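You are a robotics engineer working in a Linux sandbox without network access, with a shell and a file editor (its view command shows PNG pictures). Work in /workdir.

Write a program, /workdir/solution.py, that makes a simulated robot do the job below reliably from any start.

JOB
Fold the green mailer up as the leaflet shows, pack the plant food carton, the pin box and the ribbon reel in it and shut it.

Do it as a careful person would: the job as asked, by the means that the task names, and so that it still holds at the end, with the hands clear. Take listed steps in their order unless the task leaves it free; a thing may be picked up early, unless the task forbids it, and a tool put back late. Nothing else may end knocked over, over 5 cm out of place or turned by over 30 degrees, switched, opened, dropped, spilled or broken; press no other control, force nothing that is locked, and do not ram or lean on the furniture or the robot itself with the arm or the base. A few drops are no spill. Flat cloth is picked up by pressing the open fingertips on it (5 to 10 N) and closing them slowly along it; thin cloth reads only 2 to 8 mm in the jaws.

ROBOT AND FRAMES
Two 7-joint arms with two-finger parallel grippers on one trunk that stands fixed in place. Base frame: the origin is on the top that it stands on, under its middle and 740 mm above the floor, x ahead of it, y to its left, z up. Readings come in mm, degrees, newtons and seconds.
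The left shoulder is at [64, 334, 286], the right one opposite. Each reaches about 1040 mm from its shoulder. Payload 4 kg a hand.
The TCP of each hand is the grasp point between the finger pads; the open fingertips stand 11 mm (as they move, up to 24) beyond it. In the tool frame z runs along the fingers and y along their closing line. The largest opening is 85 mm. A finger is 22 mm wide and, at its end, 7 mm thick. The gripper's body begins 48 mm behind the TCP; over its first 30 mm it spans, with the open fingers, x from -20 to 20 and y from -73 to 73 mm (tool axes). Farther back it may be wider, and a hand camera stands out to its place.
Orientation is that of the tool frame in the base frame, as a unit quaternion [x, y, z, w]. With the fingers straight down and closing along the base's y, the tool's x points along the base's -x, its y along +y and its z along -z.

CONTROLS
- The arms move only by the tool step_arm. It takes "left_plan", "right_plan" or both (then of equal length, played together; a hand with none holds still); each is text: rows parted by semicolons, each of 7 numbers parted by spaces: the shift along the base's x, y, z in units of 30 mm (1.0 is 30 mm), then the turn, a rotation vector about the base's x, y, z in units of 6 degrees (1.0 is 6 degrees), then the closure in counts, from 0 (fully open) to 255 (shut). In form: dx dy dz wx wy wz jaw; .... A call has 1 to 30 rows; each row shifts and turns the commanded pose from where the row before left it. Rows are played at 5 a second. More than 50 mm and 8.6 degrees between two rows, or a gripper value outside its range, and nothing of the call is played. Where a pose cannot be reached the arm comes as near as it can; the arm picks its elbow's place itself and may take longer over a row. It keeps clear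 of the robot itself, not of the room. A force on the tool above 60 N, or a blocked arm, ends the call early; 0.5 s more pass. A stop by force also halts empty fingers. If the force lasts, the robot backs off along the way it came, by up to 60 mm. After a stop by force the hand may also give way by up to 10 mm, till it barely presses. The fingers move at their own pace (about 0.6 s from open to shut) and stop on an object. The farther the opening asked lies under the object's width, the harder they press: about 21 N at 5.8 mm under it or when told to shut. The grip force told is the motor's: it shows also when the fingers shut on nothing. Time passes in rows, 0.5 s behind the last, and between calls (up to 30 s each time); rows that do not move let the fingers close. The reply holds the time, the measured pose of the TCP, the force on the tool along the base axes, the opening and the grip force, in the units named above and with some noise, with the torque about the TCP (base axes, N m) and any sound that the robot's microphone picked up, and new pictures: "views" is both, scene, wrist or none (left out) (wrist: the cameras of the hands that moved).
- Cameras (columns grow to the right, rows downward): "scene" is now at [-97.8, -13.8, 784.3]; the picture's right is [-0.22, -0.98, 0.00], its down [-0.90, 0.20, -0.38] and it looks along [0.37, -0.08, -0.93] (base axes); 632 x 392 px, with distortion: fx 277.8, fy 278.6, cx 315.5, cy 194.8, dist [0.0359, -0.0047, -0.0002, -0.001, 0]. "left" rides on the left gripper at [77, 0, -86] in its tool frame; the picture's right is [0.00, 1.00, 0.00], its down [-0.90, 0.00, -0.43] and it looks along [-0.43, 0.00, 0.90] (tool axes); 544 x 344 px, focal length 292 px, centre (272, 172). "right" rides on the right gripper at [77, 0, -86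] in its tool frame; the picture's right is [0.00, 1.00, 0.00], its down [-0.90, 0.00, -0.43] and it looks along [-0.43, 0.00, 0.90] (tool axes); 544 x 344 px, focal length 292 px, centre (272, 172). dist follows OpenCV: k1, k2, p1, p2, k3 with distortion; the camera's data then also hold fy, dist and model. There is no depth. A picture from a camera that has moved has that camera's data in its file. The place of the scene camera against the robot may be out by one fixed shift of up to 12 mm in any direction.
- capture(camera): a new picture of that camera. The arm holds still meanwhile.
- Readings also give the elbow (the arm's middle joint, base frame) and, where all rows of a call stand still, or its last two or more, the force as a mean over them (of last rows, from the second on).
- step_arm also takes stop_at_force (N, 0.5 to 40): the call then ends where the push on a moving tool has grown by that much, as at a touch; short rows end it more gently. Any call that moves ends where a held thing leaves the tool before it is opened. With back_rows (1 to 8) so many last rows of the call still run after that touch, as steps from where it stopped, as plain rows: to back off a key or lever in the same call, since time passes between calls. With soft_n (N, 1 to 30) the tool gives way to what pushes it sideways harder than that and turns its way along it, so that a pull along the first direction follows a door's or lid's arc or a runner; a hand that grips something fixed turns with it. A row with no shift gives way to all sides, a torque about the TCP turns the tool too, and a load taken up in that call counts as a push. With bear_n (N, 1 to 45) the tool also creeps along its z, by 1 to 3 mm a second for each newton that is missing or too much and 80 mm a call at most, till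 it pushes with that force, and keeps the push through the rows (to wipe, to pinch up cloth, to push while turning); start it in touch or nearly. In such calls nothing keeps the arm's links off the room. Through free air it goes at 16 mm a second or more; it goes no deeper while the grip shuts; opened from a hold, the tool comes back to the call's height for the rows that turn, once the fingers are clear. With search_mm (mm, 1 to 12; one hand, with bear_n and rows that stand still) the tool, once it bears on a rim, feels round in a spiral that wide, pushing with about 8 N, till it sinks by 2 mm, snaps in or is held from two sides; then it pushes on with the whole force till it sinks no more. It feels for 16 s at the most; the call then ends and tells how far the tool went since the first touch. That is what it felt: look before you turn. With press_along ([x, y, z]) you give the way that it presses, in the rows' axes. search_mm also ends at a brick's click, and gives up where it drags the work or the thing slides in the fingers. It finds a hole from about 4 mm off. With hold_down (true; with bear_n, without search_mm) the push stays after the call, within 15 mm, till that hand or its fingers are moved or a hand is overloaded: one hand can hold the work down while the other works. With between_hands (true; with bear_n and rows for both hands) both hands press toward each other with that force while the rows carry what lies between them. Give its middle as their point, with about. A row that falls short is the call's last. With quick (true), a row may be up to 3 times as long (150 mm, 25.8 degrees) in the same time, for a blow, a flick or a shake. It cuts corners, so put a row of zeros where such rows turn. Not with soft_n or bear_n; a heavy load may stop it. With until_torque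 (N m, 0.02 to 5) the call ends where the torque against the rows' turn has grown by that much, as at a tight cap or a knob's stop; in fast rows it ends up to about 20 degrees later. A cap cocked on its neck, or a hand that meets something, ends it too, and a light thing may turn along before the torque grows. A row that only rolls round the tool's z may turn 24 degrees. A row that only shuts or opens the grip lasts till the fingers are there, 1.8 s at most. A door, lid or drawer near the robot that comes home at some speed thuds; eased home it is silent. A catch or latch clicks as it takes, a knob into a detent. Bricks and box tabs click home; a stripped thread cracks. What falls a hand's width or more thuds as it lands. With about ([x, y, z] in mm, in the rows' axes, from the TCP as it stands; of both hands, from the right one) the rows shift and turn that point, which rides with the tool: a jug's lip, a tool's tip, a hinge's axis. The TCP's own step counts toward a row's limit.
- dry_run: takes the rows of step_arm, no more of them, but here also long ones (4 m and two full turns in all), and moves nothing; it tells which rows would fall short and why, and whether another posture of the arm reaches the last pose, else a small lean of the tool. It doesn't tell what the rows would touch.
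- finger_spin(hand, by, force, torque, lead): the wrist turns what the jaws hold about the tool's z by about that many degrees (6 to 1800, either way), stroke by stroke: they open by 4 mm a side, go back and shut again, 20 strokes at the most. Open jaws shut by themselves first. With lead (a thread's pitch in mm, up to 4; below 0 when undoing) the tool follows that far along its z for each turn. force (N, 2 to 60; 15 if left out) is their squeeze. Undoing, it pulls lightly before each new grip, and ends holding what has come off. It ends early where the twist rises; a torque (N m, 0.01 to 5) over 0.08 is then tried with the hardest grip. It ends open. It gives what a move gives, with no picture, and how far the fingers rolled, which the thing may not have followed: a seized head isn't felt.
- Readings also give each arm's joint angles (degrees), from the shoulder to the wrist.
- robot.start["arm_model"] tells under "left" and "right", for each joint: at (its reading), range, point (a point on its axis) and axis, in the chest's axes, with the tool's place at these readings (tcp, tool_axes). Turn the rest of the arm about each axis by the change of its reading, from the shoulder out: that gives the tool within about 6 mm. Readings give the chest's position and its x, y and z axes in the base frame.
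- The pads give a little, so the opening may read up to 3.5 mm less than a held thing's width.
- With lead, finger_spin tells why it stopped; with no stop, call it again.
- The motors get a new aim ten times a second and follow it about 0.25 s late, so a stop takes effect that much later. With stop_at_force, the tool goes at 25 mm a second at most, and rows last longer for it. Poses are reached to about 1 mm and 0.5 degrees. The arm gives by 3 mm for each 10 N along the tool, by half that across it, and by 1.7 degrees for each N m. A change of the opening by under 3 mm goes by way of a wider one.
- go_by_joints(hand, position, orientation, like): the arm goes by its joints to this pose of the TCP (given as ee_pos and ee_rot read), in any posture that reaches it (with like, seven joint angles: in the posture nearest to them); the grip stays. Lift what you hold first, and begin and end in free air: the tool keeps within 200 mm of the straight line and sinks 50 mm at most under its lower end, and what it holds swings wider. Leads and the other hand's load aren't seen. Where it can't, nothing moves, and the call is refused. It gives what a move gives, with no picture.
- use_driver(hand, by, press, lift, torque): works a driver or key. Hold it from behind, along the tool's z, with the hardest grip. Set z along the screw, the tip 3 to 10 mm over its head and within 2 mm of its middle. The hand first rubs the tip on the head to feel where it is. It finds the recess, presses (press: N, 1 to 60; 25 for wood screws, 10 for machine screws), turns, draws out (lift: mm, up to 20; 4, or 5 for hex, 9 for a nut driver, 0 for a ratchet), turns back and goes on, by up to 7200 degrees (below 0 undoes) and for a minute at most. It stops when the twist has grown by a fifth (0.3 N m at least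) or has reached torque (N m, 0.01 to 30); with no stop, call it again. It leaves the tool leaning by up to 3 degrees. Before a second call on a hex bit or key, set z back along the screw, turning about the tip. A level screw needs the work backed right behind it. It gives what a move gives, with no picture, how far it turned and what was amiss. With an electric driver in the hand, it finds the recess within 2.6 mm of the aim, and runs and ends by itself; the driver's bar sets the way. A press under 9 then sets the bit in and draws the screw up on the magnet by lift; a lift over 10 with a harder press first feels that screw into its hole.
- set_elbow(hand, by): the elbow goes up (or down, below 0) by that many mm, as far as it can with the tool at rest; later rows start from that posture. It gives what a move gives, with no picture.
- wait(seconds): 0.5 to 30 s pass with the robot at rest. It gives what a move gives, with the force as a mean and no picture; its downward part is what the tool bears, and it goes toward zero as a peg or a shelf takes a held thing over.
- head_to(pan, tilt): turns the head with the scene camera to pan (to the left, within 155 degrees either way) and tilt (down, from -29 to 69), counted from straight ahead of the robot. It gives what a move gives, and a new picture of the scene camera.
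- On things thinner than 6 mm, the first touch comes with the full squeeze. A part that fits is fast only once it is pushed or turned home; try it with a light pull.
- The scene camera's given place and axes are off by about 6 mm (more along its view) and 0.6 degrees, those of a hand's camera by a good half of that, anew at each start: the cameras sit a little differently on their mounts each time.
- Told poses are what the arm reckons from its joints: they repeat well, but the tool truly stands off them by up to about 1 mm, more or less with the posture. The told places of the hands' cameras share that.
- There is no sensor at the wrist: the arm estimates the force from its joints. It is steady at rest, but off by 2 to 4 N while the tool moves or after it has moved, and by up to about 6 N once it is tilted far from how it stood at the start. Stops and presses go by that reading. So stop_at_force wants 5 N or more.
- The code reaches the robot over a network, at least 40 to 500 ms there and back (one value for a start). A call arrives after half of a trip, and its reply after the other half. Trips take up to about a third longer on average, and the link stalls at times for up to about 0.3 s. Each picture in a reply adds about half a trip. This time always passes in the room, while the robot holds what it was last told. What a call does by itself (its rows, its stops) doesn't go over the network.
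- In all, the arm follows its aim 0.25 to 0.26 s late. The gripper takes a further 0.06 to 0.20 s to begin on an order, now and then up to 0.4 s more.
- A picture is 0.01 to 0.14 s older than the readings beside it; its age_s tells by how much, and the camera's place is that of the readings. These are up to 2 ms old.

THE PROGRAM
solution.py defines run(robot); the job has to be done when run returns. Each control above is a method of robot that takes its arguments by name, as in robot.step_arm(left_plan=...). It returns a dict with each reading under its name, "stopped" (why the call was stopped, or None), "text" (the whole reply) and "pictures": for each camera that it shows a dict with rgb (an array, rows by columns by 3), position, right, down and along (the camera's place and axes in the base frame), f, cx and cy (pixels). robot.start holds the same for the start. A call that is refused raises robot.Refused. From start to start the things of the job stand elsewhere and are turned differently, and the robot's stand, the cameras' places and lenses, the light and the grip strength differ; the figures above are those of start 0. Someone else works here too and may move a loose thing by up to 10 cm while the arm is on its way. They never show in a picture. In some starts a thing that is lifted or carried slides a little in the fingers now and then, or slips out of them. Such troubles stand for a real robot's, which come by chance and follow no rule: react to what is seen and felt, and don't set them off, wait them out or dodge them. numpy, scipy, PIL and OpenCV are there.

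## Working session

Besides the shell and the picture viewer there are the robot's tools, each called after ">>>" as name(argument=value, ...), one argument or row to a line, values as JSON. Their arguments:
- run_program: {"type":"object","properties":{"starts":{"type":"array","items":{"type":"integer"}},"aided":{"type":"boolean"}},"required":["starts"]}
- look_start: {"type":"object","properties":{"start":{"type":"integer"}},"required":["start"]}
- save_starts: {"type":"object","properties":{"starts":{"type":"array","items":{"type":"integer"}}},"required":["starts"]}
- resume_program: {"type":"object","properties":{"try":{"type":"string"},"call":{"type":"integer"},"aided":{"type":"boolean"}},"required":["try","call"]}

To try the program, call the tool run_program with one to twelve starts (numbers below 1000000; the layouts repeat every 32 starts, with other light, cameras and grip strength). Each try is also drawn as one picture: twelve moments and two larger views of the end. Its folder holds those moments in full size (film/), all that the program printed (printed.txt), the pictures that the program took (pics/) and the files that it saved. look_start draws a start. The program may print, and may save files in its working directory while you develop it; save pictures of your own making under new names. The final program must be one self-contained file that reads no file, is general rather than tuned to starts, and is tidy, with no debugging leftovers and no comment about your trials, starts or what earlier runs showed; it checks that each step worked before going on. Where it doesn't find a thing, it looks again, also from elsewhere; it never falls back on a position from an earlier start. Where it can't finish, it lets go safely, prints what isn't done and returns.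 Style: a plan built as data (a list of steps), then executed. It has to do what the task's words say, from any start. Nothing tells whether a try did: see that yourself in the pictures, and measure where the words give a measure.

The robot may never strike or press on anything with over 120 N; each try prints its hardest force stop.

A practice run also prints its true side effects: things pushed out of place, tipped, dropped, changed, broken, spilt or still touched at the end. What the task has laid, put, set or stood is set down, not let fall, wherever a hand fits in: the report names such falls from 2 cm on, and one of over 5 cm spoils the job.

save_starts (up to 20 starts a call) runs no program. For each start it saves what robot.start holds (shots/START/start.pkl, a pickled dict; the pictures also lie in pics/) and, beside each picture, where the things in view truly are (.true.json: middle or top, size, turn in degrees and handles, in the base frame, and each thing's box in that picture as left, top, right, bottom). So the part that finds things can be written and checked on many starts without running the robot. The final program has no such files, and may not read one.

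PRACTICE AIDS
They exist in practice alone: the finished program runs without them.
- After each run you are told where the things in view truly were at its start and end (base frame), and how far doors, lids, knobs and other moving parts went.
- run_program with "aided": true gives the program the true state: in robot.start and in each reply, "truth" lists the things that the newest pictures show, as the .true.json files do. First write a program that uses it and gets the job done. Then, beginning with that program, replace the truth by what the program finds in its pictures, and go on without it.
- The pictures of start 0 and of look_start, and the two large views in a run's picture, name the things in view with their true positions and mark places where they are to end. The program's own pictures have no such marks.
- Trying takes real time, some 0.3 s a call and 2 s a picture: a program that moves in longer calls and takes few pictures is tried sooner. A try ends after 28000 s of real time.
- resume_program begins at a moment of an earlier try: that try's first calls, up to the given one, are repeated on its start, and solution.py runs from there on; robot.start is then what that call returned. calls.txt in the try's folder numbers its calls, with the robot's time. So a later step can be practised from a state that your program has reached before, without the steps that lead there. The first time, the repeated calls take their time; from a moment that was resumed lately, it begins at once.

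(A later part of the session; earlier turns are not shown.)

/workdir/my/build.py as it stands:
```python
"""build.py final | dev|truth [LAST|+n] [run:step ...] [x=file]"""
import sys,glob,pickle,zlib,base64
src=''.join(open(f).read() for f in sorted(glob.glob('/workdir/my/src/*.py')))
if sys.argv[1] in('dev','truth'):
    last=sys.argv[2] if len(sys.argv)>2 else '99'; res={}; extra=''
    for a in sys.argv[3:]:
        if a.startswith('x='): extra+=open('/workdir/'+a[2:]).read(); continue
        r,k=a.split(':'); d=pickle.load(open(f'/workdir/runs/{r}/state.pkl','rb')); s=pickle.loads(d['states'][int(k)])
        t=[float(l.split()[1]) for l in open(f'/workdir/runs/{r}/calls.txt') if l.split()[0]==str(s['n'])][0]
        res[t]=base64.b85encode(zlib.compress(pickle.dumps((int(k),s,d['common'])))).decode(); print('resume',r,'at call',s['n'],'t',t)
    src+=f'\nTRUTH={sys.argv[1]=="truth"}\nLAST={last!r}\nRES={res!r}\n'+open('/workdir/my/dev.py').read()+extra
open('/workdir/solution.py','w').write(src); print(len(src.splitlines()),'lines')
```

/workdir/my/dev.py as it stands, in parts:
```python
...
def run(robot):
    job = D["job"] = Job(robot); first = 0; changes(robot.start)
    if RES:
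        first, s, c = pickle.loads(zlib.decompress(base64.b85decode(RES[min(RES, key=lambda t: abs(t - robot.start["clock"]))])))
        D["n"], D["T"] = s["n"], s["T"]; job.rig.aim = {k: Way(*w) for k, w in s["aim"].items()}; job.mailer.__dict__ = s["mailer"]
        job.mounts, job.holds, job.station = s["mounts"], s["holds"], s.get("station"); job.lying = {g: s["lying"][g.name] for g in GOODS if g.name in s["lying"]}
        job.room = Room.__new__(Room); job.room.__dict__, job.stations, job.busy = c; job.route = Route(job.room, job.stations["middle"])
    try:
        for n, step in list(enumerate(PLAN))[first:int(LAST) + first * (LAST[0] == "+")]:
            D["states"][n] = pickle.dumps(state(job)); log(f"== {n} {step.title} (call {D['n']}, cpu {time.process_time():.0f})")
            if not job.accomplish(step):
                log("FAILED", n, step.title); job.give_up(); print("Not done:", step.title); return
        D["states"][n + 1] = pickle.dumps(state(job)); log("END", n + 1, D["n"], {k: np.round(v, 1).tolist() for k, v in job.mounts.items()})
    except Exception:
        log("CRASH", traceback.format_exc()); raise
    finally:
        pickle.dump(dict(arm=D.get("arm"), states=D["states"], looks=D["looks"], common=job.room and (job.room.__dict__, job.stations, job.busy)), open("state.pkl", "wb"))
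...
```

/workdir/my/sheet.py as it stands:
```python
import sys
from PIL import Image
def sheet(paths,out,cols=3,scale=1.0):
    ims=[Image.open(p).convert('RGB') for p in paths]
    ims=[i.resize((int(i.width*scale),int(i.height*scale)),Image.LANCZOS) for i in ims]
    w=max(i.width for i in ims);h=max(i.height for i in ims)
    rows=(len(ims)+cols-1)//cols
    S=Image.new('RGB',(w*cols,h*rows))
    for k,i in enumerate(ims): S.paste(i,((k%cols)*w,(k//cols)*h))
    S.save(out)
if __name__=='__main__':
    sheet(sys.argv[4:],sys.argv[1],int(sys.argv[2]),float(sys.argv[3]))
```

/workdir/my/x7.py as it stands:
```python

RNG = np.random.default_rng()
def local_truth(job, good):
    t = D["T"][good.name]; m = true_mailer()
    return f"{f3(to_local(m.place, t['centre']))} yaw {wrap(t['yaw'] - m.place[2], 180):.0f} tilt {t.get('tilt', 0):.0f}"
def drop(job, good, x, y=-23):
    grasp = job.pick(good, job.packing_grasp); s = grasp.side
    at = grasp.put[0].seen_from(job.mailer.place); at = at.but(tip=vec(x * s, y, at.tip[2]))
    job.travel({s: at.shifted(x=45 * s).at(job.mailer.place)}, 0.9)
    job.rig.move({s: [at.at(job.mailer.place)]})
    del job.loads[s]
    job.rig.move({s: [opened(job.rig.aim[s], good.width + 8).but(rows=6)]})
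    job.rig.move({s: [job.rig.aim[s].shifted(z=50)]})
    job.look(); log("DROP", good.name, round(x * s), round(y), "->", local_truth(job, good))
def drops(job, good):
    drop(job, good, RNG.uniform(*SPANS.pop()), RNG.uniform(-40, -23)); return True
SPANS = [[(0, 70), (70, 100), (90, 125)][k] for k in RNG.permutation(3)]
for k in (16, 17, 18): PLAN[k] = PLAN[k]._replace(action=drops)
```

>>> resume_program(
  try="055_start0",
  call=248,
  aided=true,
)

```text
start 0: the program crashed; ended at 432 s after 1 calls; force stops 0; side effects: none; picture: runs/069_start0/film.png
truly, at the start (base frame, mm): green mailer middle [242.0, -137.0, 2.0], turned 128.0 degrees; plant food carton middle [234.0, -528.0, 8.0], turned -173.0 degrees; green mailer inside top [239.0, -140.0, 3.0], turned 128.0 degrees; pin box middle [308.0, 91.0, 8.0], turned -49.0 degrees; ribbon reel middle [144.0, 170.0, 8.0], turned 125.0 degrees; green mailer front wall middle [313.0, -81.0, 2.0], turned to 0.0 degrees (shut 90.0, open 0.0); green mailer right front ear middle [241.0, 9.0, 2.0], turned to -0.0 degrees (shut 90.0, open 0.0); green mailer left front ear middle [384.0, -172.0, 2.0], turned to -0.0 degrees (shut 90.0, open 0.0); green mailer left inner wall middle [368.0, -297.0, 2.0], turned to 0.0 degrees (shut 90.0, open 0.0); green mailer right outer wall middle [163.0, -36.0, 2.0], turned to -0.0 degrees (shut 90.0, open 0.0); green mailer left wall top middle [345.0, -267.0, 2.0], turned to 0.0 degrees (shut 90.0, open 0.0); green mailer left outer wall middle [321.0, -238.0, 2.0], turned to -0.0 degrees (shut 90.0, open 0.0); green mailer right wall top middle [139.0, -7.0, 2.0], turned to 0.0 degrees (shut 90.0, open 0.0); green mailer right inner wall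 middle [116.0, 23.0, 2.0], turned to 0.0 degrees (shut 90.0, open 0.0); green mailer left back ear middle [243.0, -283.0, 2.0], turned to 0.0 degrees (shut 90.0, open 0.0); green mailer back wall middle [170.0, -193.0, 2.0], turned to -0.0 degrees (shut 90.0, open 0.0)
truly, at the end (base frame, mm): green mailer middle [243.0, 30.0, 2.0], turned 90.0 degrees; plant food carton middle [234.0, -528.0, 8.0], turned -173.0 degrees; green mailer inside top [239.0, 30.0, 3.0], turned 90.0 degrees; pin box middle [338.0, 379.0, 8.0], turned 20.0 degrees; ribbon reel middle [338.0, 261.0, 8.0], turned 105.0 degrees; green mailer right wall top middle [243.0, 120.0, 71.0], turned to 90.3 degrees (shut 90.0, open 0.0); green mailer right front ear middle [276.0, 120.0, 36.0], turned to 89.5 degrees (shut 90.0, open 0.0); green mailer right inner wall middle [243.0, 116.0, 37.0], turned to 89.2 degrees (shut 90.0, open 0.0); green mailer right outer wall middle [243.0, 123.0, 36.0], turned to 89.6 degrees (shut 90.0, open 0.0); green mailer right lid wing middle [173.0, 137.0, 125.0], turned to -1.3 degrees (shut 90.0, open 0.0); green mailer right back ear middle [208.0, 120.0, 37.0], turned to 89.5 degrees (shut 90.0, open 0.0); green mailer front wall middle [301.0, 30.0, 36.0], turned to 86.7 degrees (shut 90.0, open 0.0); green mailer lid middle [173.0, 30.0, 125.0], turned to -0.7 degrees (shut 90.0, open 0.0); green mailer left lid wing middle [174.0, -78.0, 125.0], turned to 0.3 degrees (shut 90.0, open 0.0); green mailer back wall middle [183.0, 30.0, 36.0], turned to 84.3 degrees (shut 90.0, open 0.0); green mailer left wall top middle [243.0, -60.0, 71.0], turned to 89.6 degrees (shut 90.0, open 0.0)
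truly, parts that move: green mailer front wall turns from 90 (shut) to 0 (open) degrees: 0 at the start, 0 to 145.5 on the way, 86.7 at the end; green mailer right front ear turns from 90 (shut) to 0 (open) degrees: -0 at the start, -24.9 to 160.8 on the way, 89.5 at the end; green mailer left front ear turns from 90 (shut) to 0 (open) degrees: -0 at the start, -24.9 to 160.7 on the way, 89.5 at the end; green mailer left inner wall turns from 90 (shut) to 0 (open) degrees: 0 at the start, 0 to 124.6 on the way, 89.8 at the end; green mailer right outer wall turns from 90 (shut) to 0 (open) degrees: -0 at the start, -0.1 to 90.4 on the way, 89.6 at the end; green mailer left wall top turns from 90 (shut) to 0 (open) degrees: 0 at the start, 0 to 90.6 on the way, 89.6 at the end; green mailer left outer wall turns from 90 (shut) to 0 (open) degrees: -0 at the start, -0.1 to 90.4 on the way, 89.6 at the end; green mailer right wall top turns from 90 (shut) to 0 (open) degrees: 0 at the start, 0 to 94 on the way, 90.3 at the end
Traceback (most recent call last):
  File "solution.py", line 2124, in run
    if not job.accomplish(step):
           ~~~~~~~~~~~~~~^^^^^^
  File "solution.py", line 1681, in accomplish
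    self.keep_hold(step.hold)
    ~~~~~~~~~~~~~~^^^^^^^^^^^
  File "solution.py", line 1513, in keep_hold
    self.look()
    ~~~~~~~~~^^
  File "solution.py", line 1403, in look
    self.travel({side: outlook(side).at(self.mailer.place) for side in HAND if side not in self.holds})
    ~~~~~~~~~~~^^^^^^^^^^^^^^^^^^^^^^^^^^^^^^^^^^^^^^^^^^^^^^^^^^^^^^^^^^^^^^^^^^^^^^^^^^^^^^^^^^^^^^^^
  File "solution.py", line 1449, in travel
    for path in min(map(self.flights, orders), key=lambda plan: plan[0])[1]:
                ~~~^^^^^^^^^^^^^^^^^^^^^^^^^^^^^^^^^^^^^^^^^^^^^^^^^^^^^
  File "solution.py", line 1463, in flights
    cost, path = self.space(side, other_arm=at[-side][2]).flight(at[side][0], goal, at[side][1])
                 ~~~~~~~~~~~~~~~~~~~~~~~~~~~~~~~~~~~~~~~~~~~~~~~^^^^^^^^^^^^^^^^^^^^^^^^^^^^^^^^
  File "solution.py", line 1188, in flight
    cost, nearness = self.cost(path, 0.25).sum(), self.room.nearness(Arm(self.side, path).balls())
                                                  ~~~~~~~~~~~~~~~~~~^^^^^^^^^^^^^^^^^^^^^^^^^^^^^^
  File "solution.py", line 1117, in nearness
    free = self.tree.query(balls[..., :3], distance_upper_bound=100)[0] - balls[..., 3]
           ^^^^^^^^^
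AttributeError: 'Room' object has no attribute 'tree'
```

```bash
cd /workdir; python3 - <<'E'
import sys; sys.path.insert(0,'/workdir/my'); from ed import *
sub('dev','job.stations, job.busy = c;','job.stations, job.busy = c; job.room.tree = cKDTree(job.room.points);')
E
python3 my/build.py dev +3 055_start0:16 x=my/x7.py
```

```text
resume 055_start0 at call 248 t 428.8
2150 lines
```

>>> resume_program(
  try="055_start0",
  call=248,
  aided=true,
)

```text
start 0: the program ran to its end; ended at 517 s after 56 calls; force stops 0; side effects: sample food was dropped, not set down; sample ribbon was dropped, not set down; plant food carton was let fall 9 cm into its place; pin box was let fall 3 cm into its place; ribbon reel was let fall 9 cm into its place; picture: runs/070_start0/film.png
truly, at the start (base frame, mm): green mailer middle [242.0, -137.0, 2.0], turned 128.0 degrees; plant food carton middle [234.0, -528.0, 8.0], turned -173.0 degrees; green mailer inside top [239.0, -140.0, 3.0], turned 128.0 degrees; pin box middle [308.0, 91.0, 8.0], turned -49.0 degrees; ribbon reel middle [144.0, 170.0, 8.0], turned 125.0 degrees; green mailer front wall middle [313.0, -81.0, 2.0], turned to 0.0 degrees (shut 90.0, open 0.0); green mailer right front ear middle [241.0, 9.0, 2.0], turned to -0.0 degrees (shut 90.0, open 0.0); green mailer left front ear middle [384.0, -172.0, 2.0], turned to -0.0 degrees (shut 90.0, open 0.0); green mailer left inner wall middle [368.0, -297.0, 2.0], turned to 0.0 degrees (shut 90.0, open 0.0); green mailer right outer wall middle [163.0, -36.0, 2.0], turned to -0.0 degrees (shut 90.0, open 0.0); green mailer left wall top middle [345.0, -267.0, 2.0], turned to 0.0 degrees (shut 90.0, open 0.0); green mailer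 left outer wall middle [321.0, -238.0, 2.0], turned to -0.0 degrees (shut 90.0, open 0.0); green mailer right wall top middle [139.0, -7.0, 2.0], turned to 0.0 degrees (shut 90.0, open 0.0); green mailer right inner wall middle [116.0, 23.0, 2.0], turned to 0.0 degrees (shut 90.0, open 0.0); green mailer left back ear middle [243.0, -283.0, 2.0], turned to 0.0 degrees (shut 90.0, open 0.0); green mailer back wall middle [170.0, -193.0, 2.0], turned to -0.0 degrees (shut 90.0, open 0.0)
truly, at the end (base frame, mm): green mailer middle [243.0, 30.0, 2.0], turned 90.0 degrees; plant food carton middle [275.0, -96.0, 25.0], turned -179.0 degrees; green mailer inside top [239.0, 30.0, 3.0], turned 90.0 degrees; pin box middle [264.0, 82.0, 41.0], turned 15.0 degrees; ribbon reel middle [247.0, 6.0, 11.0], turned 152.0 degrees; green mailer right lid wing middle [173.0, 138.0, 125.0], turned to -1.3 degrees (shut 90.0, open 0.0); green mailer left lid wing middle [174.0, -78.0, 125.0], turned to 0.3 degrees (shut 90.0, open 0.0); green mailer left wall top middle [243.0, -60.0, 71.0], turned to 89.5 degrees (shut 90.0, open 0.0); green mailer right wall top middle [243.0, 120.0, 71.0], turned to 90.2 degrees (shut 90.0, open 0.0); green mailer tuck flap middle [164.0, 30.0, 210.0], turned to -0.0 degrees (shut 90.0, open 0.0); green mailer left front ear middle [276.0, -60.0, 36.0], turned to 89.5 degrees (shut 90.0, open 0.0); green mailer right front ear middle [276.0, 120.0, 36.0], turned to 89.5 degrees (shut 90.0, open 0.0); green mailer left outer wall middle [243.0, -63.0, 36.0], turned to 89.6 degrees (shut 90.0, open 0.0); green mailer right outer wall middle [243.0, 124.0, 36.0], turned to 89.6 degrees (shut 90.0, open 0.0); green mailer left inner wall middle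 [243.0, -56.0, 37.0], turned to 89.9 degrees (shut 90.0, open 0.0); green mailer right inner wall middle [243.0, 117.0, 37.0], turned to 89.2 degrees (shut 90.0, open 0.0)
truly, parts that move: green mailer front wall turns from 90 (shut) to 0 (open) degrees: 0 at the start, 0 to 86.7 on the way, 86.7 at the end; green mailer right front ear turns from 90 (shut) to 0 (open) degrees: -0 at the start, -0 to 89.5 on the way, 89.5 at the end; green mailer left front ear turns from 90 (shut) to 0 (open) degrees: -0 at the start, -0 to 89.5 on the way, 89.5 at the end; green mailer left inner wall turns from 90 (shut) to 0 (open) degrees: 0 at the start, 0 to 89.9 on the way, 89.9 at the end; green mailer right outer wall turns from 90 (shut) to 0 (open) degrees: -0 at the start, -0 to 89.7 on the way, 89.6 at the end; green mailer left wall top turns from 90 (shut) to 0 (open) degrees: 0 at the start, 0 to 89.6 on the way, 89.5 at the end; green mailer left outer wall turns from 90 (shut) to 0 (open) degrees: -0 at the start, -0 to 89.6 on the way, 89.6 at the end; green mailer right wall top turns from 90 (shut) to 0 (open) degrees: 0 at the start, 0 to 91.3 on the way, 90.2 at the end
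```

>>> resume_program(
  try="055_start0",
  call=248,
  aided=true,
)

```text
start 0: the program ran to its end; ended at 517 s after 56 calls; force stops 0; side effects: sample ribbon was dropped, not set down; plant food carton was let fall 3 cm into its place; pin box was let fall 5 cm into its place; ribbon reel was let fall 10 cm into its place; picture: runs/071_start0/film.png
truly, at the start (base frame, mm): green mailer middle [242.0, -137.0, 2.0], turned 128.0 degrees; plant food carton middle [234.0, -528.0, 8.0], turned -173.0 degrees; green mailer inside top [239.0, -140.0, 3.0], turned 128.0 degrees; pin box middle [308.0, 91.0, 8.0], turned -49.0 degrees; ribbon reel middle [144.0, 170.0, 8.0], turned 125.0 degrees; green mailer front wall middle [313.0, -81.0, 2.0], turned to 0.0 degrees (shut 90.0, open 0.0); green mailer right front ear middle [241.0, 9.0, 2.0], turned to -0.0 degrees (shut 90.0, open 0.0); green mailer left front ear middle [384.0, -172.0, 2.0], turned to -0.0 degrees (shut 90.0, open 0.0); green mailer left inner wall middle [368.0, -297.0, 2.0], turned to 0.0 degrees (shut 90.0, open 0.0); green mailer right outer wall middle [163.0, -36.0, 2.0], turned to -0.0 degrees (shut 90.0, open 0.0); green mailer left wall top middle [345.0, -267.0, 2.0], turned to 0.0 degrees (shut 90.0, open 0.0); green mailer left outer wall middle [321.0, -238.0, 2.0], turned to -0.0 degrees (shut 90.0, open 0.0); green mailer right wall top middle [139.0, -7.0, 2.0], turned to 0.0 degrees (shut 90.0, open 0.0); green mailer right inner wall middle [116.0, 23.0, 2.0], turned to 0.0 degrees (shut 90.0, open 0.0); green mailer left back ear middle [243.0, -283.0, 2.0], turned to 0.0 degrees (shut 90.0, open 0.0); green mailer back wall middle [170.0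, -193.0, 2.0], turned to -0.0 degrees (shut 90.0, open 0.0)
truly, at the end (base frame, mm): green mailer middle [243.0, 30.0, 2.0], turned 90.0 degrees; plant food carton middle [275.0, -55.0, 80.0], turned -180.0 degrees; green mailer inside top [239.0, 30.0, 3.0], turned 90.0 degrees; pin box middle [247.0, 88.0, 26.0], turned -18.0 degrees; ribbon reel middle [255.0, -4.0, 11.0], turned -140.0 degrees; green mailer left lid wing middle [174.0, -78.0, 125.0], turned to 0.3 degrees (shut 90.0, open 0.0); green mailer right lid wing middle [173.0, 137.0, 125.0], turned to -1.3 degrees (shut 90.0, open 0.0); green mailer right wall top middle [243.0, 120.0, 71.0], turned to 90.2 degrees (shut 90.0, open 0.0); green mailer left wall top middle [243.0, -60.0, 71.0], turned to 89.5 degrees (shut 90.0, open 0.0); green mailer tuck flap middle [164.0, 30.0, 210.0], turned to -0.0 degrees (shut 90.0, open 0.0); green mailer right front ear middle [276.0, 120.0, 36.0], turned to 89.5 degrees (shut 90.0, open 0.0); green mailer right outer wall middle [243.0, 123.0, 36.0], turned to 89.6 degrees (shut 90.0, open 0.0); green mailer left outer wall middle [243.0, -64.0, 36.0], turned to 89.6 degrees (shut 90.0, open 0.0); green mailer right inner wall middle [243.0, 116.0, 37.0], turned to 89.2 degrees (shut 90.0, open 0.0); green mailer left inner wall middle [243.0, -57.0, 37.0], turned to 89.9 degrees (shut 90.0, open 0.0); green mailer lid middle [173.0, 30.0, 125.0], turned to -0.7 degrees (shut 90.0, open 0.0)
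truly, parts that move: green mailer front wall turns from 90 (shut) to 0 (open) degrees: 0 at the start, 0 to 86.7 on the way, 86.7 at the end; green mailer right front ear turns from 90 (shut) to 0 (open) degrees: -0 at the start, -0 to 89.5 on the way, 89.5 at the end; green mailer left front ear turns from 90 (shut) to 0 (open) degrees: -0 at the start, -0 to 89.5 on the way, 89.5 at the end; green mailer left inner wall turns from 90 (shut) to 0 (open) degrees: 0 at the start, 0 to 89.9 on the way, 89.9 at the end; green mailer right outer wall turns from 90 (shut) to 0 (open) degrees: -0 at the start, -0 to 89.7 on the way, 89.6 at the end; green mailer left wall top turns from 90 (shut) to 0 (open) degrees: 0 at the start, 0 to 89.6 on the way, 89.5 at the end; green mailer left outer wall turns from 90 (shut) to 0 (open) degrees: -0 at the start, -0 to 89.6 on the way, 89.6 at the end; green mailer right wall top turns from 90 (shut) to 0 (open) degrees: 0 at the start, 0 to 91.3 on the way, 90.2 at the end
```

>>> resume_program(
  try="055_start0",
  call=248,
  aided=true,
)

```text
start 0: the program ran to its end; ended at 516 s after 56 calls; force stops 0; side effects: sample food was dropped, not set down; sample pins was dropped, not set down; sample ribbon was dropped, not set down; plant food carton was let fall 8 cm into its place; pin box was let fall 7 cm into its place; ribbon reel was let fall 9 cm into its place; picture: runs/072_start0/film.png
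truly, at the start (base frame, mm): green mailer middle [242.0, -137.0, 2.0], turned 128.0 degrees; plant food carton middle [234.0, -528.0, 8.0], turned -173.0 degrees; green mailer inside top [239.0, -140.0, 3.0], turned 128.0 degrees; pin box middle [308.0, 91.0, 8.0], turned -49.0 degrees; ribbon reel middle [144.0, 170.0, 8.0], turned 125.0 degrees; green mailer front wall middle [313.0, -81.0, 2.0], turned to 0.0 degrees (shut 90.0, open 0.0); green mailer right front ear middle [241.0, 9.0, 2.0], turned to -0.0 degrees (shut 90.0, open 0.0); green mailer left front ear middle [384.0, -172.0, 2.0], turned to -0.0 degrees (shut 90.0, open 0.0); green mailer left inner wall middle [368.0, -297.0, 2.0], turned to 0.0 degrees (shut 90.0, open 0.0); green mailer right outer wall middle [163.0, -36.0, 2.0], turned to -0.0 degrees (shut 90.0, open 0.0); green mailer left wall top middle [345.0, -267.0, 2.0], turned to 0.0 degrees (shut 90.0, open 0.0); green mailer left outer wall middle [321.0, -238.0, 2.0], turned to -0.0 degrees (shut 90.0, open 0.0); green mailer right wall top middle [139.0, -7.0, 2.0], turned to 0.0 degrees (shut 90.0, open 0.0); green mailer right inner wall middle [116.0, 23.0, 2.0], turned to 0.0 degrees (shut 90.0, open 0.0); green mailer left back ear middle [243.0, -283.0, 2.0], turned to 0.0 degrees (shut 90.0, open 0.0); green mailer back wall middle [170.0, -193.0, 2.0], turned to -0.0 degrees (shut 90.0, open 0.0)
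truly, at the end (base frame, mm): green mailer middle [243.0, 31.0, 2.0], turned 90.0 degrees; plant food carton middle [269.0, -114.0, 8.0], turned -177.0 degrees; green mailer inside top [239.0, 31.0, 3.0], turned 90.0 degrees; pin box middle [268.0, 78.0, 40.0], turned 0.0 degrees; ribbon reel middle [263.0, 324.0, 8.0], turned 108.0 degrees; green mailer right lid wing middle [172.0, 138.0, 125.0], turned to -1.3 degrees (shut 90.0, open 0.0); green mailer left lid wing middle [174.0, -77.0, 125.0], turned to 0.3 degrees (shut 90.0, open 0.0); green mailer left wall top middle [243.0, -59.0, 71.0], turned to 89.5 degrees (shut 90.0, open 0.0); green mailer right wall top middle [242.0, 121.0, 71.0], turned to 90.2 degrees (shut 90.0, open 0.0); green mailer tuck flap middle [164.0, 31.0, 210.0], turned to -0.0 degrees (shut 90.0, open 0.0); green mailer left front ear middle [276.0, -59.0, 36.0], turned to 89.5 degrees (shut 90.0, open 0.0); green mailer right front ear middle [276.0, 121.0, 36.0], turned to 89.5 degrees (shut 90.0, open 0.0); green mailer right outer wall middle [242.0, 125.0, 36.0], turned to 89.6 degrees (shut 90.0, open 0.0); green mailer left outer wall middle [243.0, -63.0, 36.0], turned to 89.6 degrees (shut 90.0, open 0.0); green mailer left inner wall middle [243.0, -55.0, 37.0], turned to 89.9 degrees (shut 90.0, open 0.0); green mailer right inner wall middle [242.0, 117.0, 37.0], turned to 89.2 degrees (shut 90.0, open 0.0)
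truly, parts that move: green mailer front wall turns from 90 (shut) to 0 (open) degrees: 0 at the start, 0 to 86.7 on the way, 86.7 at the end; green mailer right front ear turns from 90 (shut) to 0 (open) degrees: -0 at the start, -0 to 89.5 on the way, 89.5 at the end; green mailer left front ear turns from 90 (shut) to 0 (open) degrees: -0 at the start, -0 to 89.5 on the way, 89.5 at the end; green mailer left inner wall turns from 90 (shut) to 0 (open) degrees: 0 at the start, 0 to 89.9 on the way, 89.9 at the end; green mailer right outer wall turns from 90 (shut) to 0 (open) degrees: -0 at the start, -0 to 89.7 on the way, 89.6 at the end; green mailer left wall top turns from 90 (shut) to 0 (open) degrees: 0 at the start, 0 to 89.6 on the way, 89.5 at the end; green mailer left outer wall turns from 90 (shut) to 0 (open) degrees: -0 at the start, -0 to 89.6 on the way, 89.6 at the end; green mailer right wall top turns from 90 (shut) to 0 (open) degrees: 0 at the start, 0 to 91.3 on the way, 90.2 at the end
```

```bash
cd /workdir; grep -H -E "DROP|PRINT|CRASH" runs/07[0-2]_*/log.txt; f=""; for d in runs/07[0-2]_*; do f="$f $(ls $d/pics/*scene*.png | tail -1) $(ls $d/pics/*left*.png | tail -1) $(ls $d/pics/*right*.png | tail -1)"; done; python3 my/sheet.py /tmp/e.png 3 0.9 $f
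```

```text
runs/070_start0/log.txt:DROP plant food carton -121 -31 -> (-126,-32,25) yaw -89 tilt 90
runs/070_start0/log.txt:DROP pin box 83 -25 -> (84,-23,80) yaw -89 tilt 4
runs/070_start0/log.txt:DROP ribbon reel 9 -35 -> (-24,-4,11) yaw 62 tilt 180
runs/071_start0/log.txt:DROP plant food carton -88 -33 -> (-85,-32,80) yaw -90 tilt 4
runs/071_start0/log.txt:DROP pin box 93 -31 -> (92,-30,80) yaw -89 tilt 0
runs/071_start0/log.txt:DROP ribbon reel 20 -27 -> (-34,-12,11) yaw -50 tilt 180
runs/072_start0/log.txt:DROP plant food carton -99 -29 -> (-145,-26,8) yaw -87 tilt 180
runs/072_start0/log.txt:DROP pin box 45 -30 -> (47,-25,40) yaw -90 tilt 49
runs/072_start0/log.txt:DROP ribbon reel 96 -32 -> (293,-20,8) yaw 18 tilt 0
```

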